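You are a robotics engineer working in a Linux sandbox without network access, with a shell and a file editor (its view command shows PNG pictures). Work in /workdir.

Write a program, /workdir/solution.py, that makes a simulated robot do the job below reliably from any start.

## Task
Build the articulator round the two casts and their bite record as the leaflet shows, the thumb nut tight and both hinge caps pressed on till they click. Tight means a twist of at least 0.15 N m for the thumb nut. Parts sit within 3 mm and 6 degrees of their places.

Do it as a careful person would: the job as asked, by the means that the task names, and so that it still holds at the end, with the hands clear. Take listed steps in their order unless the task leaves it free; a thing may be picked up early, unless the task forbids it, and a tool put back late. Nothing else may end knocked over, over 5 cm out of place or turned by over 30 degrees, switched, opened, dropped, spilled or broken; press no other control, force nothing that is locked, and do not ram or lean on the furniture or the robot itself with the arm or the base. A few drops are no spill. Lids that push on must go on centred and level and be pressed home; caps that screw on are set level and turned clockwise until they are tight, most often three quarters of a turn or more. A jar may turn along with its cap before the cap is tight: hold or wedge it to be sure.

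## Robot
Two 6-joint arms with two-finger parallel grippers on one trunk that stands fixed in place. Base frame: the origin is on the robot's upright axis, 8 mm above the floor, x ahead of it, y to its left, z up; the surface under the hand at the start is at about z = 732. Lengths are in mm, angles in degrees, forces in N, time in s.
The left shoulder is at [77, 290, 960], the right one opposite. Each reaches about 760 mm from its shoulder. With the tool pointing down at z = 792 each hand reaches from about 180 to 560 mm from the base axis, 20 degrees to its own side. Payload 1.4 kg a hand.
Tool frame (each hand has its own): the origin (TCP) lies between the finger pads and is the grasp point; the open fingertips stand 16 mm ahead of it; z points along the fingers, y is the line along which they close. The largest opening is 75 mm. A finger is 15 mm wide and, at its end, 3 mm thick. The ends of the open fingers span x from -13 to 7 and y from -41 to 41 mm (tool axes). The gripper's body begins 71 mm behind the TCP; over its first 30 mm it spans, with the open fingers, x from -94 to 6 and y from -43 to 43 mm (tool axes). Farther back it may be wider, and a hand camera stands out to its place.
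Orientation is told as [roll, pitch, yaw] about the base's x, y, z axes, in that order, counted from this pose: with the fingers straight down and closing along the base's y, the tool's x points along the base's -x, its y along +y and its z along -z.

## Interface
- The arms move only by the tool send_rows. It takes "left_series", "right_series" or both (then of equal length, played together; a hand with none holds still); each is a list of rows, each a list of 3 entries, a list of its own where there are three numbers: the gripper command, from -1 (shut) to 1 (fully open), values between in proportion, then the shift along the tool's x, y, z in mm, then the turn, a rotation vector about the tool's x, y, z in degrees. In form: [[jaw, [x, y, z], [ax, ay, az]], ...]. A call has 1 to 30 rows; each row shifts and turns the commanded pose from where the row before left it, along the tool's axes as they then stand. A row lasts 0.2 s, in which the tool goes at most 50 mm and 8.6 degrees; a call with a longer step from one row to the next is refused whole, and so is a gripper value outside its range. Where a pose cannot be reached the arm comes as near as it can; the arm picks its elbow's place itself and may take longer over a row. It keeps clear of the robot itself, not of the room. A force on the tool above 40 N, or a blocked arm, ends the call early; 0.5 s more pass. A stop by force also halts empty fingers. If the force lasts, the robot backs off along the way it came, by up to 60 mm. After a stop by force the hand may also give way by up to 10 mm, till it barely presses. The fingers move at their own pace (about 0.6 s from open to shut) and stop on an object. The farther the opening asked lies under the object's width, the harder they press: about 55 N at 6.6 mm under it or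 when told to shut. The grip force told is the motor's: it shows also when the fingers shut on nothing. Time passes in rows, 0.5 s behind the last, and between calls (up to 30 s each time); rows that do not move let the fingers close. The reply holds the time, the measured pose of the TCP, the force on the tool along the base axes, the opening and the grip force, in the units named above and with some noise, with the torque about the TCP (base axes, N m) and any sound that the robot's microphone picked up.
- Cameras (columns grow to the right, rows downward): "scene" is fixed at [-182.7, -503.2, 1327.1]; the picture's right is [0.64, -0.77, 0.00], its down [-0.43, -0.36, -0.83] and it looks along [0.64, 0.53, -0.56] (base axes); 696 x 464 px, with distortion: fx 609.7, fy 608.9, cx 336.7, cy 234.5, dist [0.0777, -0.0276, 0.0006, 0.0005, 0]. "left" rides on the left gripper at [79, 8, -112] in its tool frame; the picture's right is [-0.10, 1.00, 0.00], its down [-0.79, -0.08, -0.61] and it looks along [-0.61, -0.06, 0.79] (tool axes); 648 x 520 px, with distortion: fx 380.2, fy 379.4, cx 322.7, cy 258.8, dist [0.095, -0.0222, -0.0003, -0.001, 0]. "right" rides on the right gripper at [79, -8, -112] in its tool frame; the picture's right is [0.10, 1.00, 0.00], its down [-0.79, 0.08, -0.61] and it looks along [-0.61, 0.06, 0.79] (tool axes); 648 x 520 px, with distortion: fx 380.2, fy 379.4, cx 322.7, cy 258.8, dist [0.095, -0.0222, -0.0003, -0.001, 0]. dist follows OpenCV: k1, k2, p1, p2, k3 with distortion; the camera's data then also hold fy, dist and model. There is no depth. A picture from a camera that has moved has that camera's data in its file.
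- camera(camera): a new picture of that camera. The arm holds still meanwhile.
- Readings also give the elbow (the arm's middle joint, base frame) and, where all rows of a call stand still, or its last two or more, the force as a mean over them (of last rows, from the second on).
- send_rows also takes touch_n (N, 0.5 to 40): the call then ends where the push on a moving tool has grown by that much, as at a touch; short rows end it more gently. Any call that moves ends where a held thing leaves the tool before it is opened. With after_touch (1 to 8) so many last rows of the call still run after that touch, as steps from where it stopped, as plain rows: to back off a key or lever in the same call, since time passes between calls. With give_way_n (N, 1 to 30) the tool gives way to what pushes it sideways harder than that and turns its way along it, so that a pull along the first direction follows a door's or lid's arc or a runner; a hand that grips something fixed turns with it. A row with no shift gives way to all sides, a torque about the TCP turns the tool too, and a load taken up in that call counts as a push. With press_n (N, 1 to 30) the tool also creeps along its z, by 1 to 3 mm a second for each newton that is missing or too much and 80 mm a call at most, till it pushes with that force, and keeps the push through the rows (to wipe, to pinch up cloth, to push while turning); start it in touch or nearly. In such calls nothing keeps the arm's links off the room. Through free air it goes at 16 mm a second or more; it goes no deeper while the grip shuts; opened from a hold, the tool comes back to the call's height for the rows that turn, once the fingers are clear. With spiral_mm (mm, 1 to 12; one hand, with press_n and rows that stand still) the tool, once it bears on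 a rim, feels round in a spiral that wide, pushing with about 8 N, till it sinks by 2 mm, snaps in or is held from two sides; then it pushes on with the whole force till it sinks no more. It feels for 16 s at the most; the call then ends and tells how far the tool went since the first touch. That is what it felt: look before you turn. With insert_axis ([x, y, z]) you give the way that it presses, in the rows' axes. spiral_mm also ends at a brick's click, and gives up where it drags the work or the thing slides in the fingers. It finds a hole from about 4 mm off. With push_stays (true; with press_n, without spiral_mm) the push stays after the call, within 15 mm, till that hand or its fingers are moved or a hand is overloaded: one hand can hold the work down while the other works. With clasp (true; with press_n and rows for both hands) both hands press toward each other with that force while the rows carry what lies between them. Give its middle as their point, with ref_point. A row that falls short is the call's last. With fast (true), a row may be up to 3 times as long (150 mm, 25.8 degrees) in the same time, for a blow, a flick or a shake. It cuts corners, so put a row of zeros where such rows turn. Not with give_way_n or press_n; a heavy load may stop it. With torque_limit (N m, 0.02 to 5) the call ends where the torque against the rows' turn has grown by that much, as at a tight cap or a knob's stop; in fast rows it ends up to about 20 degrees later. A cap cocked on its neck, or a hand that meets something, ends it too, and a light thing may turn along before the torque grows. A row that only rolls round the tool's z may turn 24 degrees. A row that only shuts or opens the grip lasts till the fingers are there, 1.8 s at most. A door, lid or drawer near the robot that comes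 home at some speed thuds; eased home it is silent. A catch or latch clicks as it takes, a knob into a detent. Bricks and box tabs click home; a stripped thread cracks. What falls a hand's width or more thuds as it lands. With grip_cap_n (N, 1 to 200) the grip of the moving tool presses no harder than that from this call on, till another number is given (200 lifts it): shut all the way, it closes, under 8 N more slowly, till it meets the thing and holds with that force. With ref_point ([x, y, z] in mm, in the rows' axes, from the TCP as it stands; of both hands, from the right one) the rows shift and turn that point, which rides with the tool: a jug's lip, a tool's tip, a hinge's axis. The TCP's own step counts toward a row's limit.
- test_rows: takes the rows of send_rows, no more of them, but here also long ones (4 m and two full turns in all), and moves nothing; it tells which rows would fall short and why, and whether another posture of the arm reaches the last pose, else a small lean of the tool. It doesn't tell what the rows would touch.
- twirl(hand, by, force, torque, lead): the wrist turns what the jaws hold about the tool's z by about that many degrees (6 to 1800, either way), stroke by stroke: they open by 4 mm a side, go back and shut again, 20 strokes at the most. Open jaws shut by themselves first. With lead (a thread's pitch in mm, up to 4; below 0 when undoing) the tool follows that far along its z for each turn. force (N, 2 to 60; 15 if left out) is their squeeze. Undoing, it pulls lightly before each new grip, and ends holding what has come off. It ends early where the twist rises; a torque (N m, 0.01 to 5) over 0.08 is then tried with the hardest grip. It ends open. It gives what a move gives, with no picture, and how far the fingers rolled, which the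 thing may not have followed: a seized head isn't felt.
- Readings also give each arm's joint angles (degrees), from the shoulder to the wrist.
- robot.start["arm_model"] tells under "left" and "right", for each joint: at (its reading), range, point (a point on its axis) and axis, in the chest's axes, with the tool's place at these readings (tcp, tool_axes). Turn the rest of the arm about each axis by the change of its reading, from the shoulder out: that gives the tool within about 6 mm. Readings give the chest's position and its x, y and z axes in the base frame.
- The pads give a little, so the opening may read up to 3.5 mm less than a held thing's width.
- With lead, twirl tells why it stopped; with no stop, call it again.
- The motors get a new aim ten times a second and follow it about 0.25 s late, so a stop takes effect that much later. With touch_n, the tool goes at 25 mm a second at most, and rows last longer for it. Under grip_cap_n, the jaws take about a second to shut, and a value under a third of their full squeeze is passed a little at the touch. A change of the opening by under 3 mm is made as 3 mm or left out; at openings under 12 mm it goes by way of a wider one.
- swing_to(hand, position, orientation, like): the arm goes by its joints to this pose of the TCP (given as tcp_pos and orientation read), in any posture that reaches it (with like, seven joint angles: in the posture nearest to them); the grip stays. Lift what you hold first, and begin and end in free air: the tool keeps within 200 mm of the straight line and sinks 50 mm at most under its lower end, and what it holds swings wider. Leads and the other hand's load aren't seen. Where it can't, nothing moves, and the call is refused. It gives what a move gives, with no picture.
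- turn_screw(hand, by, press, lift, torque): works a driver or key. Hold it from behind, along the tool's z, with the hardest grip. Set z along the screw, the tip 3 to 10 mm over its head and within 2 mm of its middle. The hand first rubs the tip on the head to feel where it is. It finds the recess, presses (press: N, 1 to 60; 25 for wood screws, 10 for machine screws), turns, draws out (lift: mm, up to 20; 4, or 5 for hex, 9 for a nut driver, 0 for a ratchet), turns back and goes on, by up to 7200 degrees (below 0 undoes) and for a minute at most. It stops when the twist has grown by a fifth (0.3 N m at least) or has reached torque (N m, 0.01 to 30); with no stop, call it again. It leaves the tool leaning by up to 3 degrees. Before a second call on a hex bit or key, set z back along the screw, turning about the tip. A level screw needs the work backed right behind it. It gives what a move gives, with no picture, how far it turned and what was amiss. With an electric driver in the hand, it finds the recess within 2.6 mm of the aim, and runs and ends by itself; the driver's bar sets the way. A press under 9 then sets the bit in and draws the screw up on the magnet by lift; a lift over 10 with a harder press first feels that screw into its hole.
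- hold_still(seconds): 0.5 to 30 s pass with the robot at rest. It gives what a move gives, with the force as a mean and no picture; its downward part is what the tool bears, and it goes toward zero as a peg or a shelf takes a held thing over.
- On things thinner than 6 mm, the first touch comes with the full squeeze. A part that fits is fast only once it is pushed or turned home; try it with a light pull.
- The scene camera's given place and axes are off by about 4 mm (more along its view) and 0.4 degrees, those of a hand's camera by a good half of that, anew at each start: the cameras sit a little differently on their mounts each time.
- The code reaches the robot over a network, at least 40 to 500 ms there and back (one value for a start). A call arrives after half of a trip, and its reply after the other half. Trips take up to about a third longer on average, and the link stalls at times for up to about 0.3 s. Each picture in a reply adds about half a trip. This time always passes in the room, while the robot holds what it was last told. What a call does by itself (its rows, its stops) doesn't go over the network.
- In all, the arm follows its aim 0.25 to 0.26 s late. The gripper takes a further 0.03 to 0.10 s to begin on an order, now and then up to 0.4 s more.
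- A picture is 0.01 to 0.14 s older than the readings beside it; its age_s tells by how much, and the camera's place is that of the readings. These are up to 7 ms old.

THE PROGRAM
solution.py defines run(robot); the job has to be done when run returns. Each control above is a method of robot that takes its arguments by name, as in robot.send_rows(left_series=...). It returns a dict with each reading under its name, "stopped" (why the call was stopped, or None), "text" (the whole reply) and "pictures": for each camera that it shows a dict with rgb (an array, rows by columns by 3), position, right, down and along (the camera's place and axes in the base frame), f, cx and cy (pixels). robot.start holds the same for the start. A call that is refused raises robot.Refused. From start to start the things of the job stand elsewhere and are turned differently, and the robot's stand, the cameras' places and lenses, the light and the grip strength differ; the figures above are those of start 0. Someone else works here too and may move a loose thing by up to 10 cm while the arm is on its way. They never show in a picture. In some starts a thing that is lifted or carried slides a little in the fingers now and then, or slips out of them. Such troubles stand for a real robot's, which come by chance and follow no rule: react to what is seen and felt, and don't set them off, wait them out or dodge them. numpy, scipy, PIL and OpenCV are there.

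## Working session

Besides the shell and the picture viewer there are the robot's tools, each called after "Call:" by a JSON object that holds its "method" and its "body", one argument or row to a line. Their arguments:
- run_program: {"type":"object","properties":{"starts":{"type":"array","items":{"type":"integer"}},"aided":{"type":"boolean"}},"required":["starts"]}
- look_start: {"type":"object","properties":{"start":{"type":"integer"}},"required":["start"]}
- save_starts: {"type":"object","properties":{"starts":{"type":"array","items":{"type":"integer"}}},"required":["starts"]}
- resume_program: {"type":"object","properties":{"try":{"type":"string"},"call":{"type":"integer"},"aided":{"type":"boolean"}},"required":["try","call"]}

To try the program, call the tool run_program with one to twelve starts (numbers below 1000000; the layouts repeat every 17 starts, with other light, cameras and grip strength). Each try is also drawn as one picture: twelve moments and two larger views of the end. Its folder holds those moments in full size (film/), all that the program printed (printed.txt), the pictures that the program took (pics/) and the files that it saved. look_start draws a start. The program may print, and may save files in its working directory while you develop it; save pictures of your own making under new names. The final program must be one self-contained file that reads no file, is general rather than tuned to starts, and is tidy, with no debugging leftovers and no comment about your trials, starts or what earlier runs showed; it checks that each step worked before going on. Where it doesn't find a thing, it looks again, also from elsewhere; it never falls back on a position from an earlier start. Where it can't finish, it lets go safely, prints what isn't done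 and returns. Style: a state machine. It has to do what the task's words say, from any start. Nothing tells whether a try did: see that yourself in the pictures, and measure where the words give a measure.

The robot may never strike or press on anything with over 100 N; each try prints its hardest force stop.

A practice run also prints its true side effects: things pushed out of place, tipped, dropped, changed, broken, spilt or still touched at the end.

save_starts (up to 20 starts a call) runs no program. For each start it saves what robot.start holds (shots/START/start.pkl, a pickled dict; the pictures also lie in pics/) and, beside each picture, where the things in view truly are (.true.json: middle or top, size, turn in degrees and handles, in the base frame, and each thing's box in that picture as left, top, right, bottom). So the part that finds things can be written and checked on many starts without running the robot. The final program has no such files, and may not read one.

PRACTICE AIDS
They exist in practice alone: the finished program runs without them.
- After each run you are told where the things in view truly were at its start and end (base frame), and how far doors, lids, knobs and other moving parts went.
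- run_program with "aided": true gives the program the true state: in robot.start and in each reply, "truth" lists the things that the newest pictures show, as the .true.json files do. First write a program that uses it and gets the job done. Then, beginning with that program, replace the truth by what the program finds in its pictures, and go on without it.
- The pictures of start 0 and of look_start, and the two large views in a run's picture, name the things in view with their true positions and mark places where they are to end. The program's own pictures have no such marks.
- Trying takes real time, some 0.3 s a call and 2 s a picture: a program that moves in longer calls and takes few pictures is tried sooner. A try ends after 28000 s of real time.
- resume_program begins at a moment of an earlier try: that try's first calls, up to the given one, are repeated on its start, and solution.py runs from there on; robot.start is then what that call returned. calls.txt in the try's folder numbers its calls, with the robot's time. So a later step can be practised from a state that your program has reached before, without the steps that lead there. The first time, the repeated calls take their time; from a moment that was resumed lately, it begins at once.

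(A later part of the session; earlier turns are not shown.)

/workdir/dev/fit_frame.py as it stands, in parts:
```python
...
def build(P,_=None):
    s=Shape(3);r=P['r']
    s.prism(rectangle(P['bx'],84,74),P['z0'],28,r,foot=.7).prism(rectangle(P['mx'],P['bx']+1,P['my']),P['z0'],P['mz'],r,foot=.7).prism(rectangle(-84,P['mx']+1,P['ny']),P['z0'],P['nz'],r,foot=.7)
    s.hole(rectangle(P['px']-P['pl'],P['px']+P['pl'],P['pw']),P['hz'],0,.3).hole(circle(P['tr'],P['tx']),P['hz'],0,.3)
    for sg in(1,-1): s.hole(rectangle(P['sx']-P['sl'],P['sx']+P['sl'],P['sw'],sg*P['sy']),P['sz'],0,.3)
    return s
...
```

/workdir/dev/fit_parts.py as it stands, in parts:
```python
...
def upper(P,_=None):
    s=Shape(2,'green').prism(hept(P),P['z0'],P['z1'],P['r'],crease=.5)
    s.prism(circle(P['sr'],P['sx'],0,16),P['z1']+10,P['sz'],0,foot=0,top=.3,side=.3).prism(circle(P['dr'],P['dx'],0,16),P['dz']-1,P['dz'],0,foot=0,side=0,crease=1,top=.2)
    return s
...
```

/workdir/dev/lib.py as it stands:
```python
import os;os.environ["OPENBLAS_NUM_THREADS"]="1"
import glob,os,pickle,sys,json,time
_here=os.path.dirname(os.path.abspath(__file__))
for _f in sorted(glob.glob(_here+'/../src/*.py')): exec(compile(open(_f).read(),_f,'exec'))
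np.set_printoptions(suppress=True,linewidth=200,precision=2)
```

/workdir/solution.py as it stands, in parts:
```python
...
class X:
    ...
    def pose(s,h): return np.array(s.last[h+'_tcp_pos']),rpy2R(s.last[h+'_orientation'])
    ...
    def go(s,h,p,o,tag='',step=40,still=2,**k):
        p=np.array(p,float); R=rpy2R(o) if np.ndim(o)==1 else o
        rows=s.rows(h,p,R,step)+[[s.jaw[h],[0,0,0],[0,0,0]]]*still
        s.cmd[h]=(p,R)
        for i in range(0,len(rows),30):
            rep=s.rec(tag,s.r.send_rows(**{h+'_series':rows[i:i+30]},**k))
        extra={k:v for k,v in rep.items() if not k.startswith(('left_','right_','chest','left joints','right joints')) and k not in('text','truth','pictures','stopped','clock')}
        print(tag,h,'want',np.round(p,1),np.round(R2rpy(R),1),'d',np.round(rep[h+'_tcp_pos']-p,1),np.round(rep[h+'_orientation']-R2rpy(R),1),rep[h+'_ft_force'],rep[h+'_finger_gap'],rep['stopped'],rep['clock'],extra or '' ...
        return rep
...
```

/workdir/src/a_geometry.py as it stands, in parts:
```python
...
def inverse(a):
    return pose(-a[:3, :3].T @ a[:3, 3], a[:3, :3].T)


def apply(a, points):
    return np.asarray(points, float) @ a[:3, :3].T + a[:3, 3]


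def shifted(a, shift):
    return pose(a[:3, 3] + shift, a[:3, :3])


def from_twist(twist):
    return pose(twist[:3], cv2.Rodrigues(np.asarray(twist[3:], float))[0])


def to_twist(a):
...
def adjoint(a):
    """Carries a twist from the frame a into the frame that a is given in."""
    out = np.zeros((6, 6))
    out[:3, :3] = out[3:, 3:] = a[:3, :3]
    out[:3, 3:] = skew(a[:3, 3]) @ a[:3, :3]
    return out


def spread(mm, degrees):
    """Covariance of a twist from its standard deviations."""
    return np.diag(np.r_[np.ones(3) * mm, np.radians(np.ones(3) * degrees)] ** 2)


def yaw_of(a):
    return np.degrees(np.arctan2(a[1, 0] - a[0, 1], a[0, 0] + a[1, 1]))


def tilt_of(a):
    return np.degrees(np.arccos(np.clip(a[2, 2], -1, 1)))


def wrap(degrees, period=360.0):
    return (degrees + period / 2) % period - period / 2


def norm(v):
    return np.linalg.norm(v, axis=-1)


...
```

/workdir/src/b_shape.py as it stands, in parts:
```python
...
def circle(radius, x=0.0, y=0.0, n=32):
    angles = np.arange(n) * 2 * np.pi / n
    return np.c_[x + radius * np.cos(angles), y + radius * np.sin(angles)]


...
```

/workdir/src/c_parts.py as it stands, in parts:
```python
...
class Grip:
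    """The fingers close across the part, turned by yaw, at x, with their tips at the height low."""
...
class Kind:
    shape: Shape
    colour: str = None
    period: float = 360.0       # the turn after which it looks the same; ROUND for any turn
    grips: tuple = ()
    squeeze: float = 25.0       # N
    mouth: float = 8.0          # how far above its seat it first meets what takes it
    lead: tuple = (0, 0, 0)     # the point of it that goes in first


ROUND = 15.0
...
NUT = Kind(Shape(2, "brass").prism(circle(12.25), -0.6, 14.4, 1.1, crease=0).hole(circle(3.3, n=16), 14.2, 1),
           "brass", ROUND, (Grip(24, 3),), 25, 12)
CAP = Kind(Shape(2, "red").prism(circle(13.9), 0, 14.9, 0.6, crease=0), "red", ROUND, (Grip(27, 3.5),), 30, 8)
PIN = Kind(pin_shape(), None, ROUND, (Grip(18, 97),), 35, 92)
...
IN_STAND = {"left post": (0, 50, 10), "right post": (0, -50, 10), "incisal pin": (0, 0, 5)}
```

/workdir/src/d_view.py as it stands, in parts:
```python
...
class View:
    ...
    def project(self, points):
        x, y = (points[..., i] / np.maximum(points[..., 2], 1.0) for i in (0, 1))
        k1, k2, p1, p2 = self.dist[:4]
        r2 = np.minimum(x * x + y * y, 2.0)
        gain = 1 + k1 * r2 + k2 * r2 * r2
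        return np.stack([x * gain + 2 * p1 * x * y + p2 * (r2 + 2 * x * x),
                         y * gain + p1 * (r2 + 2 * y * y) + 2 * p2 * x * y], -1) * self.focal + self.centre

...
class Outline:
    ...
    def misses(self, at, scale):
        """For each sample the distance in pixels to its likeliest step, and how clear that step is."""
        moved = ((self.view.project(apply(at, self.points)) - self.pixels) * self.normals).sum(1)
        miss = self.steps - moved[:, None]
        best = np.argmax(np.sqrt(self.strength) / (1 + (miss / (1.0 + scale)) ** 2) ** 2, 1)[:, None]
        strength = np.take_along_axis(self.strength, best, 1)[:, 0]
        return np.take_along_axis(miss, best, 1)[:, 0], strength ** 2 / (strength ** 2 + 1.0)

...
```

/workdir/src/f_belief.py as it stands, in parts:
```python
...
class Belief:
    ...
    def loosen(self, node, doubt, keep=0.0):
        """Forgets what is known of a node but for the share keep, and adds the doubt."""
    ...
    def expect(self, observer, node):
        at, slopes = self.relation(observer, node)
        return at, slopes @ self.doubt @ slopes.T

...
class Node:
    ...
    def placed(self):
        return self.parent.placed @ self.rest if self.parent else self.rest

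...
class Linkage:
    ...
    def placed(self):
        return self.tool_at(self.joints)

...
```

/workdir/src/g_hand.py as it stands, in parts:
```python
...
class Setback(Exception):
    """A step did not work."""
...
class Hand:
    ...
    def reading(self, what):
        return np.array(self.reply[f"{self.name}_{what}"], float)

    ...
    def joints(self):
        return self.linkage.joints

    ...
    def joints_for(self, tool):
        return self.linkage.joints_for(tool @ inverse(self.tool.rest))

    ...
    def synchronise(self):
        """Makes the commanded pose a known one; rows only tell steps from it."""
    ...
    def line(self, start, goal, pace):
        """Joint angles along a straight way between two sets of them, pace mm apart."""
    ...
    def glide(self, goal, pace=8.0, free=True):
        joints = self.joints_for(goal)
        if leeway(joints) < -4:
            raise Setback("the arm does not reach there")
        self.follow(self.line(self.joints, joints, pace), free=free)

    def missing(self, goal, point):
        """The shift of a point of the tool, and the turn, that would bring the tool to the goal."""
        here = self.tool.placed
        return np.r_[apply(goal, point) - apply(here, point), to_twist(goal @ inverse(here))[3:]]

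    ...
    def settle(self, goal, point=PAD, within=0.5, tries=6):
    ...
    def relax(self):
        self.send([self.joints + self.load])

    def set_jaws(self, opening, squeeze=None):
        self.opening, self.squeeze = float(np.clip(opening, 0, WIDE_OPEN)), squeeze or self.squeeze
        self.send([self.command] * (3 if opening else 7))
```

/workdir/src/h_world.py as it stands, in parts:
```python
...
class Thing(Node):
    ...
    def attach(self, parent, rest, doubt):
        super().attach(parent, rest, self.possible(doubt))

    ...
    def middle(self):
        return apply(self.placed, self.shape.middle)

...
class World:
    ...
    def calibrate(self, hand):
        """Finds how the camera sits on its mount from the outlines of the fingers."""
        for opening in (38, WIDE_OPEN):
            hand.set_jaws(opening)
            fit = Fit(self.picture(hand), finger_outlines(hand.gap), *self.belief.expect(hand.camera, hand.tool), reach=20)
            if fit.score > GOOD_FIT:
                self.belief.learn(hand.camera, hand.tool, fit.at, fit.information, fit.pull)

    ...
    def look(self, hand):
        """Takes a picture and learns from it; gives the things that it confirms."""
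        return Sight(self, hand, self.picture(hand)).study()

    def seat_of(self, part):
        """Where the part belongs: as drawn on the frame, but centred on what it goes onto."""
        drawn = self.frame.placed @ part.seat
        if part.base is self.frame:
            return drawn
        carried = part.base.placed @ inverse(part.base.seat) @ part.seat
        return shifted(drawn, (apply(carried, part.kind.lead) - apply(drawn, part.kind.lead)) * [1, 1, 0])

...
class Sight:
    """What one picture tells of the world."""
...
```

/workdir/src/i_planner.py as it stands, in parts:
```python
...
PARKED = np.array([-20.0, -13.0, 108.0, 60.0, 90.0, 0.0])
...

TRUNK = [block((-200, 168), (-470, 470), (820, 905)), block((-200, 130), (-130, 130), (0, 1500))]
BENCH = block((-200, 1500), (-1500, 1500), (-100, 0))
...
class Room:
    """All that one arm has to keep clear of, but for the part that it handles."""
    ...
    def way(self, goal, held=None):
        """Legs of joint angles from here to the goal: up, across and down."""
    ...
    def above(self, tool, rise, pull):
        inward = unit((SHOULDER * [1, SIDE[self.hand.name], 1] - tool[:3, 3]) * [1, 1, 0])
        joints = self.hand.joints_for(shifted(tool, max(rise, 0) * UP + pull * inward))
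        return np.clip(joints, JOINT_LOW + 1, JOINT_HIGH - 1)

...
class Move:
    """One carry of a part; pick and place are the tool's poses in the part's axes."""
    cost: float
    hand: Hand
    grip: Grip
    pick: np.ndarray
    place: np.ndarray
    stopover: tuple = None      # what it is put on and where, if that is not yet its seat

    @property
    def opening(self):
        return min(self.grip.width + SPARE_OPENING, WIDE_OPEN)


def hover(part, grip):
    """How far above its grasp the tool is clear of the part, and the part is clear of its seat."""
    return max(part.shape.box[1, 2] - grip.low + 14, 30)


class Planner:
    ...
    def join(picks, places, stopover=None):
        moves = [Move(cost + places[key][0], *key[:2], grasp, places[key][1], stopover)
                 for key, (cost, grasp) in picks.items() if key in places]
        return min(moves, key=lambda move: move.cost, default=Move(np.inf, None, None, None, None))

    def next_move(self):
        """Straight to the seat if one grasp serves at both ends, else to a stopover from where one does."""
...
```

View /tmp/m.png

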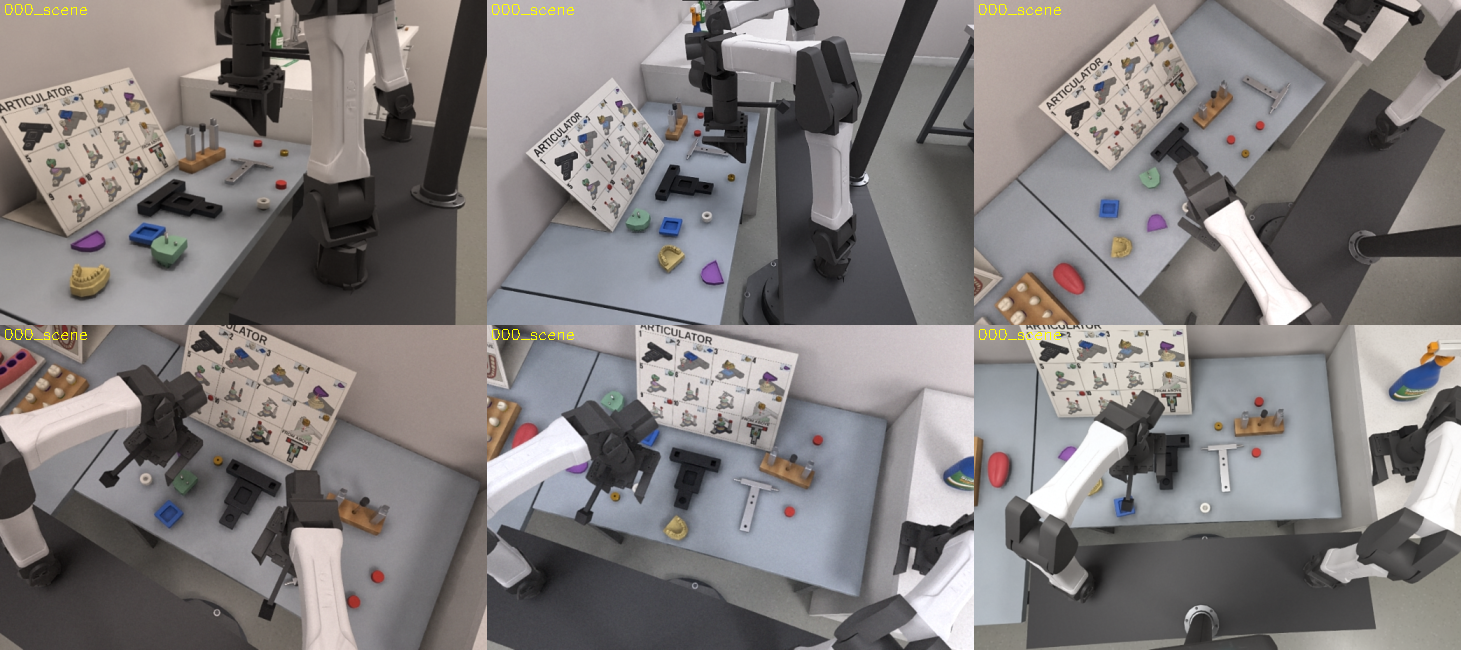

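```bash
cd /workdir && sed -i 's/block((-200, 130), (-130, 130), (0, 1500))/block((-200, 50), (-50, 50), (0, 1800))/' src/i_planner.py && cat > src/j_job.py <<'EOF'
# ---------------------------------------------------------------------------
# The job: each state does one thing, checks it, and names the state to follow
# ---------------------------------------------------------------------------

VIEWPOINTS = ((330, 90, 1005, 15), (380, 60, 1010, 28), (290, 80, 990, 0), (290, 300, 990, 0), (370, 290, 1030, 27))
PECKS = [(0, 0), (0, 0)] + [radius * rot("z", angle)[:2, 0] for radius, angle in
                            zip((0.9,) * 4 + (1.4,) * 4 + (2.0,) * 4, (0, 180, 90, 270, 45, 225, 135, 315, 0, 180, 90, 270))]
MOST_SETBACKS = 8
TIGHT = 0.25        # N m beyond the joints' friction


class Job:
    def __init__(self, robot):
        self.robot, self.world = robot, World(robot)
        self.part = self.move = self.hand = None
        self.setbacks = {}

    def run(self):
        state = self.prepare
        while state:
            try:
                state = state()
            except (Setback, self.robot.Refused) as trouble:
                state = self.set_back(state, trouble)

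    def set_back(self, state, trouble):
        print(f"{state.__name__}, {self.part.name if self.part else 'bench'}: {trouble}")
        self.setbacks[self.part] = self.setbacks.get(self.part, 0) + 1
        return self.recover if self.setbacks[self.part] <= MOST_SETBACKS else self.finish

    # Helpers

    @property
    def held(self):
        return self.part if self.hand and self.part and self.part.parent is self.hand.tool else None

    @property
    def target(self):
        if self.move.stopover:
            return self.move.stopover[0].placed @ self.move.stopover[1]
        return self.world.seat_of(self.part)

    @property
    def mouth(self):
        return 0 if self.move.stopover and self.move.stopover[0] is self.world.bench else self.part.kind.mouth

    @property
    def lead(self):
        return apply(self.part.rest, self.part.kind.lead)

    @property
    def height(self):
        return apply(inverse(self.target) @ self.part.placed, self.part.kind.lead)[2] - self.part.kind.lead[2]

    def holding_at(self, height, aside=(0, 0)):
        return shifted(self.target, (*aside, height)) @ inverse(self.part.rest)

    def travel(self, hand, joints):
        if not hand.in_step:
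            hand.synchronise()
        if np.abs(joints - hand.joints).max() > 1:
            held = self.held if hand is self.hand else None
            for leg in Room(self.world, hand, held).way(joints, held):
                hand.follow(leg)

    def take_over(self, hand):
        self.travel(hand.other, PARKED)
        self.hand = hand

    def rise(self, by):
        self.hand.follow(self.hand.line(self.hand.joints, Room(self.world, self.hand).above(self.hand.tool.placed, by, 0), 6))

    # States

    def prepare(self):
        for hand in self.world.hands:
            self.travel(hand, PARKED)
            self.world.calibrate(hand)
        return self.survey

    def survey(self):
        world = self.world
        for hand in world.hands:
            self.take_over(hand)
            for x, y, z, tilt in VIEWPOINTS:
                self.travel(hand, hand.joints_for(pose((x, SIDE[hand.name] * y, z), rot("y", -tilt) @ DOWNWARD)))
                world.look(hand)
        if not world.frame.found:
            raise Setback("the frame is not to be seen")
        return self.choose

    def choose(self):
        self.part = next((part for part in self.world.parts if not part.seated), None)
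        return self.plan if self.part else self.finish

    def plan(self):
        if not (self.part.found and self.world.frame.found):
            raise Setback("it is not to be seen")
        self.move = Planner(self.world, self.part).next_move()
        return self.approach

    def approach(self):
        part, move = self.part, self.move
        self.take_over(move.hand)
        self.hand.set_jaws(move.opening)
        planned = part.placed
        self.travel(self.hand, self.hand.joints_for(shifted(planned @ move.pick, hover(part, move.grip) * UP)))
        if part not in self.world.look(self.hand):
            part.found = False
            raise Setback("it is no longer there")
        change = to_twist(inverse(planned) @ part.placed)
        return self.plan if norm(change[:3]) > 6 or norm(change[3:]) > np.radians(8) else self.grip

    def grip(self):
        part, move, hand = self.part, self.move, self.hand
        hand.settle(shifted(part.placed @ move.pick, (hover(part, move.grip) - 4) * UP), within=2)
        hand.glide(shifted(part.placed @ move.pick, 5 * UP), 6)
        if part not in self.world.look(hand):
            raise Setback("it is not between the fingers")
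        hand.settle(part.placed @ move.pick, within=0.6)
        hand.set_jaws(0, part.kind.squeeze)
        if not -5 < hand.gap - move.grip.width < 4:
            raise Setback(f"the fingers closed to {hand.gap} mm")
        missed = to_twist(inverse(hand.tool.placed @ pose(PAD)) @ part.placed @ move.pick @ pose(PAD))
        rest = pose(PAD) @ from_twist(missed * [1, 0, 1, 0, 1, 0]) @ pose(-PAD) @ inverse(move.place)
        carry = adjoint(inverse(rest) @ pose(PAD))
        part.attach(hand.tool, rest, carry @ spread([0.6, 0.4, 0.5], [0.7, 1.5, 0.8]) @ carry.T)
        return self.lift

    def lift(self):
        self.rise(40 if self.part.name in IN_STAND else 25)
        if self.part not in self.world.look(self.hand):
            raise Setback("it did not come up with the fingers")
        return self.carry

    def carry(self):
        self.travel(self.hand, self.hand.joints_for(self.holding_at(self.mouth + 15)))
        return self.insert

    def insert(self):
        for aside in PECKS:
            self.align(aside)
            if self.lower(aside):
                break
        else:
            raise Setback("it does not go in")
        if self.move.stopover:
            return self.release
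        return {NUT: self.tighten, CAP: self.press}.get(self.part.kind, self.release)

    def align(self, aside):
        hand, height = self.hand, min(self.height + 3, self.mouth + 4)
        for _ in range(4):
            hand.settle(self.holding_at(max(height, self.height), aside), self.lead, 1.0, 2)
            if self.part not in self.world.look(hand):
                raise Setback("it is not seen in the fingers")
            off = hand.missing(self.holding_at(height, aside), self.lead)
            hand.settle(self.holding_at(height, aside), self.lead, 0.4)
            if norm(off[:3]) < 3 and norm(off[3:]) < np.radians(2):
                return

    def lower(self, aside):
        """Goes down in small steps, pushing only where the part stops; tells whether it got to its seat."""
        push = 0.0
        while push < 7 and self.height > -4:
            before = self.height
            self.hand.creep(self.holding_at(before - 2.5, aside), self.lead, push, free=False)
            push = push + 2 if before - self.height < 0.6 else max(push - 1, 0)
        self.hand.relax()
        self.world.belief.loosen(self.world.frame, NUDGED / 100, 1.0)
        return self.height < self.part.kind.proud + 1.5

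    def tighten(self):
        return self.release

    def press(self):
        return self.release

    def release(self):
        part, hand, world = self.part, self.hand, self.world
        parent = self.move.stopover[0] if self.move.stopover else world.frame
        part.attach(parent, inverse(parent.placed) @ part.placed, spread([0.6, 0.6, 1.0], 1.2))
        hand.set_jaws(self.move.opening)
        self.rise(hover(part, self.move.grip))
        return self.verify

    def verify(self):
        part = self.part
        if part not in self.world.look(self.hand):
            part.found = False
            raise Setback("it is not where it was put")
        off = to_twist(inverse(self.target) @ part.placed)
        if norm(off[:3]) > 2.8 or norm(off[3:]) > np.radians(5):
            raise Setback(f"it sits {norm(off[:3]):.1f} mm and {np.degrees(norm(off[3:])):.1f} degrees off")
        part.seated = not self.move.stopover
        return self.choose

    def recover(self):
        return self.finish

    def finish(self):
        return None


def run(robot):
    Job(robot).run()
EOF
python3 - <<'EOF'
p='/workdir/src/c_parts.py';s=open(p).read()
s=s.replace("""    lead: tuple = (0, 0, 0)     # the point of it that goes in first
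""","""    lead: tuple = (0, 0, 0)     # the point of it that goes in first
    proud: float = 0.0          # how far above its seat it may stand before it is screwed or pressed home
""")
s=s.replace("(Grip(24, 3),), 25, 12)","(Grip(24, 3),), 25, 12, proud=11)").replace("(Grip(27, 3.5),), 30, 8)","(Grip(27, 3.5),), 30, 8, proud=5)")
open(p,'w').write(s)
EOF
cat > dev/build.py <<'EOF'
"""python3 dev/build.py [final] [extra.py ...]: concatenates src (and the dev wrapper) into solution.py"""
import glob,sys
text=''.join(open(f).read().rstrip('\n')+'\n\n\n' for f in sorted(glob.glob('/workdir/src/*.py')))
if 'final' not in sys.argv:
    text+=open('/workdir/dev/wrapper.py').read()
    for f in sys.argv[1:]: text+='\n\n'+open(f).read()
open('/workdir/solution.py','w').write(text.rstrip('\n')+'\n')
compile(text,'solution.py','exec');print(text.count('\n'),'lines')
EOF
cat > dev/wrapper.py <<'EOF'
# ---- development wrapper: logging only ----
import pickle, time, traceback, io, os
np.set_printoptions(suppress=True, linewidth=220, precision=2)
RESUME = None
_log = []
_T0 = time.process_time()
def log(*a):
    _log.append(' '.join(('%.2f' % x if isinstance(x, float) else str(x)) for x in a))
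def tw(a):
    return to_twist(a) * [1, 1, 1, 57.3, 57.3, 57.3]
class Spy:
    def __init__(s, robot):
        s.r = robot; s.start = robot.start; s.Refused = robot.Refused; s.n = 0; s.pics = 0; s.calls = []; s.truth = {}; s.clock = 0; s.last = robot.start
    def __getattr__(s, name):
        f = getattr(s.r, name)
        def g(**k):
            try: rep = f(**k)
            except s.Refused as e:
                log('   REFUSED', name, e); raise
            s.n += 1; s.pics += name == 'camera'
            s.calls.append((name, k, {a: b for a, b in rep.items() if a != 'pictures'}))
            if name == 'camera': s.truth = rep.get('truth', [])
            if 'clock' in rep: s.clock = rep['clock']; s.last = rep
            odd = {a: b for a, b in rep.items() if b and not a.startswith(('left_', 'right_', 'chest', 'left joints', 'right joints')) and a not in ('text', 'truth', 'pictures', 'clock')}
            if odd: log('   #%d' % s.n, name, odd)
            return rep
        return g
_study = Sight.study; _fit = Sight.fit; _learn = Sight.learn; _track = Sight.track
def study(s):
    s.fits = {}; s.learned = {}; t = time.process_time()
    before = {x: (x.found, s.belief.expect(s.camera, x)[0]) for x in s.world.things if x.parent}
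    out = _study(s)
    spy = s.world.robot
    im = (255 * (s.view.rgb[..., ::-1] / 255.) ** .8).astype(np.uint8); im = cv2.resize(im, None, fx=1.5, fy=1.5, interpolation=cv2.INTER_CUBIC)
    words = []
    for x, f in {**s.fits, **s.learned}.items():
        if f.seen < 0.2: continue
        words.append('%s%s %d/%d' % ('' if x in out else '!', ('+' if x in out and not before.get(x, [0])[0] else '') + x.name[0] + x.name.split()[-1][:3], f.score * 100, f.seen * 100))
        o = f.outline; miss, clear = o.misses(f.at, .7)
        for p, m, c in zip(s.view.project(apply(f.at, o.points)), miss, clear):
            q = (p + .5) * 1.5 - .5
            cv2.circle(im, (int(q[0] * 16), int(q[1] * 16)), 9, ((0, 255, 0) if x in out else (0, 255, 255)) if abs(m) < 1 and c > .3 else (0, 0, 255), -1, cv2.LINE_AA, 4)
    cv2.imwrite('v%04d.jpg' % spy.n, im[::-1, ::-1], [cv2.IMWRITE_JPEG_QUALITY, 88])
    log('  look #%d p%d %s %.1fs' % (spy.n, spy.pics, s.hand.name[0], time.process_time() - t), ', '.join(words))
    for x in (s.world.frame, JOB.part):
        if x in out and x in before: log('      surprise', x.name, tw(inverse(before[x][1]) @ s.belief.expect(s.camera, x)[0]))
    if JOB.held: log('      to target', tw(inverse(JOB.target) @ JOB.part.placed))
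    return out
def fit(s, thing, *a):
    f = _fit(s, thing, *a)
    if thing not in s.fits or f.score > s.fits[thing].score: s.fits[thing] = f
    return f
def learn(s, thing, f):
    s.learned[thing] = f; return _learn(s, thing, f)
Sight.study, Sight.fit, Sight.learn = study, fit, learn
_creep = Hand.creep; _follow = Hand.follow; _jaws = Hand.set_jaws
D6 = np.array([1, 1, 1, 57.3, 57.3, 57.3])
def creep(s, goal, point, push=0.0, free=True, **k):
    a = s.missing(goal, point) * D6; q = s.joints; _creep(s, goal, point, push, free, **k)
    log('    creep #%d' % s.robot.n, a.round(1), '->', (s.missing(goal, point) * D6).round(1), 'dq', (s.joints - q).round(2), 'F', s.reading('ft_force'), *(['push %.1f h %.2f' % (push, JOB.height)] if JOB.held and not free else []))
def follow(s, path, *a, **k):
    _follow(s, path, *a, **k); log('    follow #%d' % s.robot.n, s.name[0], len(path), s.tool.placed[:3, 3].round(0), 'q', s.joints.round(0), 'err', s.joints - path[-1], 'load', s.load)
def jaws(s, *a, **k):
    _jaws(s, *a, **k); log('    jaws #%d' % s.robot.n, a, s.gap, s.reading('grip_force'), 'F', s.reading('ft_force'))
Hand.creep, Hand.follow, Hand.set_jaws = creep, follow, jaws
_CONST = lambda: {k: v for k, v in globals().items() if isinstance(v, (Kind, type)) and getattr(v, '__module__', None) == Kind.__module__}
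class _P(pickle.Pickler):
    def persistent_id(s, o):
        if isinstance(o, Spy): return 'robot'
        if not hasattr(s, 'ids'):
            s.ids = {id(v): k for k, v in _CONST().items()}; s.ids.update({id(v.shape): k + '.shape' for k, v in _CONST().items() if isinstance(v, Kind)})
        return s.ids.get(id(o))
class _U(pickle.Unpickler):
    def persistent_load(s, k): return s.spy if k == 'robot' else eval(k)
def snapshot(job, name):
    for h in job.world.hands: h.reply = {k: v for k, v in h.reply.items() if k != 'pictures'}
    keep = lambda o: {k: v for k, v in vars(o).items()}
    os.makedirs('snap', exist_ok=True)
    with open('s%04d_%s.pkl' % (job.robot.n, name), 'wb') as f: _P(f, 1).dump(job)
def _state(name):
    f = getattr(Job, name)
    @functools.wraps(f)
    def g(s):
        log('%s %s #%d t=%.0f cpu=%.0f' % (name.upper(), s.part.name if s.part else '', s.robot.n, s.robot.clock, time.process_time() - _T0))
        if name in SNAP: snapshot(s, name)
        try: out = f(s)
        except Exception as e:
            log('  SETBACK', repr(e)); raise
        finally: open('log.txt', 'w').write('\n'.join(_log) + '\n')
        if name == 'plan' and s.move: log('   ', s.move.hand.name, s.move.grip, 'tilt %.0f cost %.1f' % (np.degrees(np.arcsin(-s.move.pick[2, 0])), s.move.cost), 'stopover' if s.move.stopover else '')
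        if name == 'verify': log('    seat error', tw(inverse(s.world.frame.placed @ s.part.seat) @ s.part.placed))
        if name in ('survey', 'finish'):
            for x in s.world.things: log('   ', x.name, x.found, x.seated, x.middle.round(1), '%.1f %.1f' % (wrap(yaw_of(x.placed) - 90), tilt_of(x.placed)))
            log('    bench', s.world.bench.placed[2, 3])
        return out
    setattr(Job, name, g)
SNAP = ('choose', 'insert', 'tighten', 'press', 'recover', 'inspect')
STATES = 'prepare survey search choose plan approach grip lift carry insert tighten press release verify recover inspect finish'.split()
def run(robot):
    global JOB
    for n in STATES:
        if hasattr(Job, n): _state(n)
    spy = Spy(robot)
    try:
        if RESUME:
            u = _U(open(RESUME, 'rb')); u.spy = spy; JOB = u.load()
            n, name = os.path.basename(RESUME)[1:-4].split('_'); spy.n = int(n)
            JOB.prepare = getattr(JOB, name)
        else: JOB = Job(spy)
        JOB.run()
    except Exception: log(traceback.format_exc()); print(traceback.format_exc()[-700:])
    open('log.txt', 'w').write('\n'.join(_log) + '\n'); pickle.dump(spy.calls, open('calls.pkl', 'wb'))
    print('calls %d pics %d clock %.0f cpu %.0f' % (spy.n, spy.pics, spy.clock, time.process_time() - _T0))
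EOF
sed -i "/os.makedirs('snap'/d;/keep = lambda o/d" dev/wrapper.py
python3 dev/build.py; cd dev; python3 plan_test.py 0 1 2 6
```

```text
1775 lines
0 [402.  94.] itab:l-0/0.0 mpla:l-0/0.7 lcas:r24/1.4 brec:l-0/0.9 ucas:l-0/0.5 lpos:r24/1.3> lpos:l12/0.4 rpos:r24/1.2 aarm:l24/1.4 tnut:l-0/0.7 lcap:l36/1.1 rcap:l36/1.2 ipin:r24/0.5 3s
1 [462.  57.] itab:l-0/0.0 mpla:l12/0.3 lcas:l12/1.0 brec:l12/1.3 ucas:l12/3.1 lpos:r36/1.9> lpos:l36/1.8 rpos:r36/1.7 aarm:l46/3.2 tnut:r24/1.6 lcap:l24/0.5 rcap:r46/2.5 ipin:r24/0.6 3s
2 [447.  -7.] itab:l-0/0.0 mpla:l12/0.4 lcas:l12/2.2 brec:l-0/0.4> brec:r12/1.4 ucas:l24/0.8 lpos:r36/2.1 rpos:r24/0.8 aarm:r24/1.0 tnut:r24/1.2 lcap:r36/1.1 rcap:r46/1.9 ipin:r24/0.5 4s
6 [430.   2.] itab:l-0/0.0 mpla:l12/0.7 lcas:l-0/1.2> lcas:l12/0.8 brec:r-0/0.9> brec:l12/0.5 ucas:l24/2.0 lpos:r36/1.8 rpos:r24/0.8 aarm:r12/1.0 tnut:r36/1.8 lcap:r36/1.6 rcap:r36/1.1 ipin:r24/0.5 4s
```

Call:
{"method": "run_program", "body": {
  "starts": [0,1],
  "aided": true
}}

```text
start 0: the program ran to its end; ended at 255 s after 191 calls; force stops 0; side effects: none; picture: runs/012_start0/film.png
truly, at the start (base frame, mm): incisal table middle [336.0, 327.0, 743.0], turned -77.0 degrees; mounting plate middle [498.0, 230.0, 742.0], turned -176.0 degrees; yellow lower cast middle [255.0, 137.0, 752.0], turned 17.0 degrees; bite record middle [508.0, 323.0, 738.0], turned 77.0 degrees; green upper cast middle [317.0, 241.0, 763.0], turned -35.0 degrees; fork post middle [555.0, -164.0, 799.0], turned -102.0 degrees; fork post middle [534.0, -262.0, 799.0], turned -102.0 degrees; articulator arm middle [400.0, -92.0, 738.0], turned -83.0 degrees; incisal pin middle [545.0, -215.0, 795.0], turned -102.0 degrees; hinge cap middle [350.0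, -237.0, 740.0], turned 122.0 degrees; hinge cap middle [283.0, -275.0, 740.0], turned 169.0 degrees; thumb nut middle [278.0, -18.0, 739.0], turned 134.0 degrees; articulator frame middle [402.0, 94.0, 746.0], turned -90.0 degrees; post stand middle [545.0, -213.0, 747.0], turned -102.0 degrees; articulator leaflet middle [653.0, 95.0, 865.0], turned -90.0 degrees
truly, at the end (base frame, mm): incisal table middle [340.0, 94.0, 753.0], turned -129.0 degrees; bite record middle [491.0, 257.0, 738.0], turned -64.0 degrees; green upper cast middle [317.0, 241.0, 763.0], turned -35.0 degrees; fork post middle [555.0, -164.0, 799.0], turned -102.0 degrees; fork post middle [534.0, -262.0, 799.0], turned -102.0 degrees; articulator arm middle [400.0, -92.0, 738.0], turned -83.0 degrees; incisal pin middle [545.0, -215.0, 795.0], turned -102.0 degrees; hinge cap middle [350.0, -237.0, 740.0], turned 122.0 degrees; hinge cap middle [283.0, -275.0, 740.0], turned 169.0 degrees; thumb nut middle [278.0, -18.0, 739.0], turned 134.0 degrees; articulator frame middle [402.0, 94.0, 746.0], turned -90.0 degrees; articulator leaflet middle [653.0, 95.0, 865.0], turned -90.0 degrees; disinfectant spray bottle middle [527.0, -555.0, 1015.0], turned -90.0 degrees; post stand middle [545.0, -213.0, 747.0], turned -102.0 degrees
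carry, bite record: stopped: stopped in row 24 (left hand): the held thing left the tool; the commanded pose is now the measured one
calls 191 pics 35 clock 255 cpu 12

start 1: the program ran to its end; ended at 608 s after 477 calls; force stops 0; side effects: none; picture: runs/012_start1/film.png
truly, at the start (base frame, mm): incisal table middle [300.0, -17.0, 749.0], turned -88.0 degrees; mounting plate middle [465.0, 201.0, 748.0], turned -85.0 degrees; yellow lower cast middle [465.0, 368.0, 758.0], turned -159.0 degrees; bite record middle [553.0, 265.0, 744.0], turned -99.0 degrees; green upper cast middle [390.0, 241.0, 768.0], turned 94.0 degrees; fork post middle [568.0, -138.0, 805.0], turned -101.0 degrees; fork post middle [548.0, -236.0, 805.0], turned -101.0 degrees; articulator arm middle [428.0, -171.0, 744.0], turned 179.0 degrees; incisal pin middle [558.0, -189.0, 800.0], turned -101.0 degrees; hinge cap middle [302.0, -140.0, 746.0], turned -120.0 degrees; hinge cap middle [473.0, -391.0, 746.0], turned 164.0 degrees; thumb nut middle [369.0, -351.0, 745.0], turned 25.0 degrees; articulator frame middle [462.0, 57.0, 752.0], turned -90.0 degrees; post stand middle [558.0, -187.0, 753.0], turned -101.0 degrees; articulator leaflet middle [711.0, 57.0, 871.0], turned -90.0 degrees
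truly, at the end (base frame, mm): incisal table middle [400.0, 56.0, 759.0], turned -74.0 degrees; mounting plate middle [472.0, 57.0, 758.0], turned -90.0 degrees; yellow lower cast middle [472.0, 56.0, 781.0], turned -90.0 degrees; bite record middle [469.0, 57.0, 802.0], turned -90.0 degrees; green upper cast middle [472.0, 57.0, 834.0], turned -90.0 degrees; fork post middle [528.0, 112.0, 803.0], turned -90.0 degrees; fork post middle [528.0, 2.0, 803.0], turned -90.0 degrees; articulator arm middle [462.0, 57.0, 846.0], turned -90.0 degrees; incisal pin middle [557.0, -190.0, 800.0], turned -101.0 degrees; hinge cap middle [302.0, -140.0, 746.0], turned -120.0 degrees; hinge cap middle [473.0, -391.0, 746.0], turned 164.0 degrees; thumb nut middle [473.0, 57.0, 865.0], turned 90.0 degrees; articulator frame middle [462.0, 57.0, 752.0], turned -90.0 degrees; articulator leaflet middle [711.0, 57.0, 871.0], turned -90.0 degrees; post stand middle [557.0, -188.0, 753.0], turned -101.0 degrees; model tongue middle [453.0, 552.0, 759.0], turned -90.0 degrees
verify, thumb nut: it sits 7.2 mm and 1.3 degrees off
calls 477 pics 68 clock 608 cpu 24
```

```bash
cd /workdir && grep -v "creep\|follow\|jaws" runs/012_start1/log.txt | cut -c1-210 | head -130
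```

```text
PREPARE  #0 t=0 cpu=0
SURVEY  #12 t=18 cpu=0
  look #14 p5 l 1.3s +ffra 94/100, +ssta 84/100, +mpla 86/99, +lcas 97/69, +brec 99/100, +ucas 91/100
  look #16 p6 l 0.7s ffra 97/62, ssta 96/65, mpla 83/55, lcas 93/23, brec 99/100, lpos 92/90, rpos 95/46, ipin 95/85
      surprise frame [1.61 5.71 0.48 0.63 0.04 0.09]
  look #18 p7 l 0.8s ffra 94/100, ssta 97/44, mpla 93/67, lcas 98/100, ucas 92/100, rpos 95/86, +itab 91/100, +aarm 73/92, +lcap 97/100
      surprise frame [-2.13 -2.56 -1.01 -0.28  0.16 -0.05]
  look #20 p8 l 0.4s ffra 92/74, ssta 98/25, mpla 60/67, lcas 96/99, brec 99/100, ucas 90/100
      surprise frame [-2.26 -1.94 -2.33  0.12  0.21 -0.17]
  look #22 p9 l 0.4s ffra 91/77, mpla 75/100, lcas 96/65, brec 98/100
      surprise frame [ 3.1   1.68  0.68  0.14 -0.28  0.17]
  look #25 p10 r 0.5s ffra 92/97, ssta 98/86, mpla 92/100, brec 99/100, lpos 72/93, rpos 91/92, aarm 76/97
      surprise frame [ 5.89 15.1  11.93  3.13 -0.56 -4.8 ]
  look #27 p11 r 0.4s ffra 89/68, ssta 98/87, mpla 91/62, brec 99/89, lpos 96/93, rpos 93/90, ipin 94/85
      surprise frame [ 0.65  0.71  0.66  0.11 -0.07 -0.01]
  look #29 p12 r 0.5s ffra 83/71, ssta 94/57, itab 87/100, mpla 92/100, brec 98/100, ucas 80/64, lpos 95/93, aarm 73/97, lcap 97/100
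      surprise frame [-1.38 -0.57 -0.39  0.01  0.24 -0.16]
  look #31 p13 r 0.4s ffra 91/67, ssta 98/58, itab 82/61, rpos 92/91, aarm 78/96, lcap 99/100, ipin 94/85, +tnut 94/99
      surprise frame [-1.61 -0.33  0.09  0.03  0.22 -0.02]
  look #33 p14 r 0.3s ffra 99/30, ssta 98/83, lpos 85/90, rpos 94/91, aarm 86/36, ipin 96/85, +rcap 92/65
      surprise frame [ 1.18 -0.17  0.01 -0.06 -0.16  0.02]
    frame True False [464.7  48.6 752.1] -90.4 0.1
    leaflet False False [  0.    0.  129.6] -90.0 0.0
    stand True False [ 558.9 -196.7  751.5] 78.2 0.2
    incisal table True False [302.6 -24.7 747.5] -90.0 0.0
    mounting plate True False [468.9 193.4 746.5] -85.4 0.0
    lower cast True False [470.3 359.8 756. ] -159.0 0.0
    bite record True False [556.7 256.  741.9] -99.8 0.1
    upper cast True False [394.7 234.1 766.3] 93.3 0.0
    left post True False [ 569.2 -147.6  802.4] -102.2 0.1
    right post True False [ 548.8 -245.6  802.4] -101.8 0.1
    arm True False [ 429.1 -179.7  742.4] 178.8 0.1
    thumb nut True False [ 369.3 -359.7  743.4] -90.0 0.0
    left cap True False [ 303.  -147.8  743.9] -90.0 0.0
    right cap True False [ 472.5 -399.9  743.9] -90.0 0.0
    incisal pin True False [ 559.3 -198.7  798.6] -101.8 1.9
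    bench 736.49
CHOOSE  #33 t=50 cpu=6
PLAN incisal table #33 t=50 cpu=6
    left Grip(width=30, low=10, x=0.0, yaw=0.0, cost=0.0) tilt -0 cost 0.0 
APPROACH incisal table #33 t=50 cpu=6
  look #38 p15 l 0.2s ffra 87/48, itab 95/100, lcap 87/36
      surprise frame [-2.51 -0.41 -0.28 -0.22  0.09  0.04]
      surprise incisal table [-2.52 -0.69  0.39 -0.2   0.12  0.06]
GRIP incisal table #38 t=61 cpu=7
  look #42 p16 l 0.2s ffra 88/32, itab 85/100
      surprise frame [-0.29 -0.35  0.01  0.    0.01 -0.04]
      surprise incisal table [-0.38 -0.27  0.11 -0.    0.02 -0.04]
LIFT incisal table #49 t=75 cpu=7
  look #51 p17 l 0.2s ffra 88/37, itab 93/79, lcap 99/47
      surprise frame [-0.17  0.36 -0.06  0.02  0.04  0.05]
      surprise incisal table [-0.07 -0.1   0.42 -0.11  0.06  0.  ]
      to target [-98.61 -74.93   9.37   0.09   0.52 -14.63]
CARRY incisal table #51 t=76 cpu=7
INSERT incisal table #54 t=82 cpu=7
  look #57 p18 l 0.4s ffra 78/71, itab 97/81, aarm 76/77
      surprise frame [-0.62  0.08 -0.08  0.01  0.11 -0.06]
      surprise incisal table [-0.11  0.05  0.18 -0.1   0.08 -0.  ]
      to target [-0.46  0.4  24.64  0.3   0.27 -0.11]
  look #64 p19 l 0.3s ffra 78/68, itab 97/81, aarm 78/71
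      surprise frame [-0.8  -0.17 -0.11 -0.03  0.1   0.01]
      surprise incisal table [-0.05  0.01  0.11 -0.1   0.   -0.  ]
      to target [ 1.5  -0.3  10.34  0.02 -0.34  0.01]
RELEASE incisal table #77 t=103 cpu=8
VERIFY incisal table #79 t=107 cpu=8
  look #80 p20 l 0.4s ffra 75/81, itab 99/100, mpla 94/25, aarm 79/69
      surprise frame [-0.83 -1.23 -0.29 -0.19  0.13  0.02]
      surprise incisal table [-0.64 -0.84  0.21 -0.24  0.38  0.02]
    seat error [ 1.07 -0.7  -0.64 -0.3  -0.12 -0.03]
CHOOSE incisal table #80 t=107 cpu=8
PLAN mounting plate #80 t=107 cpu=8
    left Grip(width=54, low=10.5, x=0.0, yaw=0.0, cost=0.0) tilt 12 cost 0.3 
APPROACH mounting plate #80 t=107 cpu=8
  look #85 p21 l 0.2s ffra 86/28, mpla 94/99, lcas 98/43, brec 95/47, ucas 89/39
      surprise frame [ 1.54  1.45 -1.93  0.16 -0.15  0.06]
      surprise mounting plate [ 1.03  0.42 -1.07  0.17 -0.18  0.06]
GRIP mounting plate #85 t=114 cpu=9
  look #88 p22 l 0.2s ffra 89/21, mpla 94/99, brec 96/45, ucas 88/41
      surprise frame [-1.1  -0.44  0.31 -0.04  0.16 -0.01]
      surprise mounting plate [-0.98 -0.17  0.05 -0.04  0.16 -0.01]
LIFT mounting plate #93 t=124 cpu=9
  look #95 p23 l 0.2s ffra 80/28, mpla 94/91, lcas 98/40, brec 95/36, ucas 91/46
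      surprise frame [ 0.18 -0.16 -0.01 -0.02 -0.04 -0.03]
      surprise mounting plate [ 0.08 -0.03 -0.35 -0.13  0.04  0.06]
      to target [ -8.16 144.92   8.96   0.46   0.68   5.14]
CARRY mounting plate #95 t=126 cpu=9
INSERT mounting plate #98 t=131 cpu=9
  look #101 p24 l 0.2s ffra 96/61, ssta 98/30, itab 99/34, mpla 91/90, brec 99/25, lpos 91/27
      surprise frame [-0.15 -0.18  0.02 -0.02  0.06  0.09]
      surprise mounting plate [-0.06  0.    0.1  -0.05 -0.12 -0.05]
      to target [-0.01  0.45 24.99  0.02 -0.22 -0.03]
  look #109 p25 l 0.2s ffra 96/60, ssta 98/29, itab 99/41, mpla 92/90, lpos 91/21
      surprise frame [-0.07  0.28 -0.44  0.06 -0.    0.04]
      surprise mounting plate [-0.04 -0.01  0.05 -0.04 -0.03 -0.03]
      to target [ 0.08 -0.21 14.32 -0.01  0.04  0.14]
RELEASE mounting plate #126 t=158 cpu=10
VERIFY mounting plate #128 t=161 cpu=10
  look #129 p26 l 0.2s ffra 95/68, ssta 98/30, itab 99/30, mpla 96/99, brec 99/25, lpos 86/27
      surprise frame [ 0.17 -0.43  0.06 -0.02 -0.03  0.05]
      surprise mounting plate [-0.24 -0.09 -0.36 -0.2  -0.15  0.04]
    seat error [ 0.73 -0.43  0.66 -0.07 -0.03 -0.05]
CHOOSE mounting plate #129 t=161 cpu=10
PLAN lower cast #129 t=161 cpu=10
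    left Grip(width=58, low=11, x=7, yaw=0.0, cost=0.0) tilt 12 cost 1.1 
APPROACH lower cast #129 t=161 cpu=10
  look #134 p27 l 0.4s ffra 58/23, lcas 93/74, brec 98/66, ucas 69/53
      surprise frame [ 0.55  0.77 -1.04  0.14  0.1   0.08]
      surprise lower cast [57.54 81.24 -0.39 -0.    0.1   0.52]
PLAN lower cast #134 t=170 cpu=11
    left Grip(width=58, low=11, x=7, yaw=0.0, cost=0.0) tilt 12 cost 1.5 
APPROACH lower cast #134 t=170 cpu=11
  look #139 p28 l 0.3s itab 80/45, lcas 88/99, brec 91/88, lcap 99/38
      surprise lower cast [-0.36 -0.07 -1.13 -0.04 -0.01 -0.15]
GRIP lower cast #139 t=176 cpu=11
  look #142 p29 l 0.2s itab 96/30, lcas 96/100, brec 90/57
      surprise lower cast [-0.05  0.18 -0.65  0.03 -0.1  -0.  ]
LIFT lower cast #149 t=189 cpu=11
  look #151 p30 l 0.3s itab 91/72, lcas 84/97, brec 94/44
      surprise lower cast [ 0.    0.15 -0.13  0.27 -0.02 -0.37]
      to target [ 84.3  284.88  -8.92  -0.96   0.95 -68.55]
CARRY lower cast #151 t=191 cpu=11
INSERT lower cast #154 t=199 cpu=12
  look #157 p31 l 0.2s ffra 96/55, ssta 98/30, mpla 94/58, lcas 87/100, brec 99/29, lpos 90/26
      surprise frame [-0.22 -0.24  0.48 -0.04  0.02 -0.05]
      surprise lower cast [ 0.01  0.02 -0.05  0.11 -0.05  0.01]
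      to target [-1.42  1.35 25.7   0.44  0.16  0.16]
  look #166 p32 l 0.2s ffra 97/58, ssta 98/29, itab 99/22, mpla 95/50, lcas 84/100, lpos 81/20
      surprise frame [ 0.27  0.31  0.4  -0.02 -0.03  0.07]
      surprise lower cast [ 0.01  0.    0.02  0.01 -0.06 -0.  ]
      to target [-1.33 -0.25  9.85 -0.08  0.09  0.03]
```

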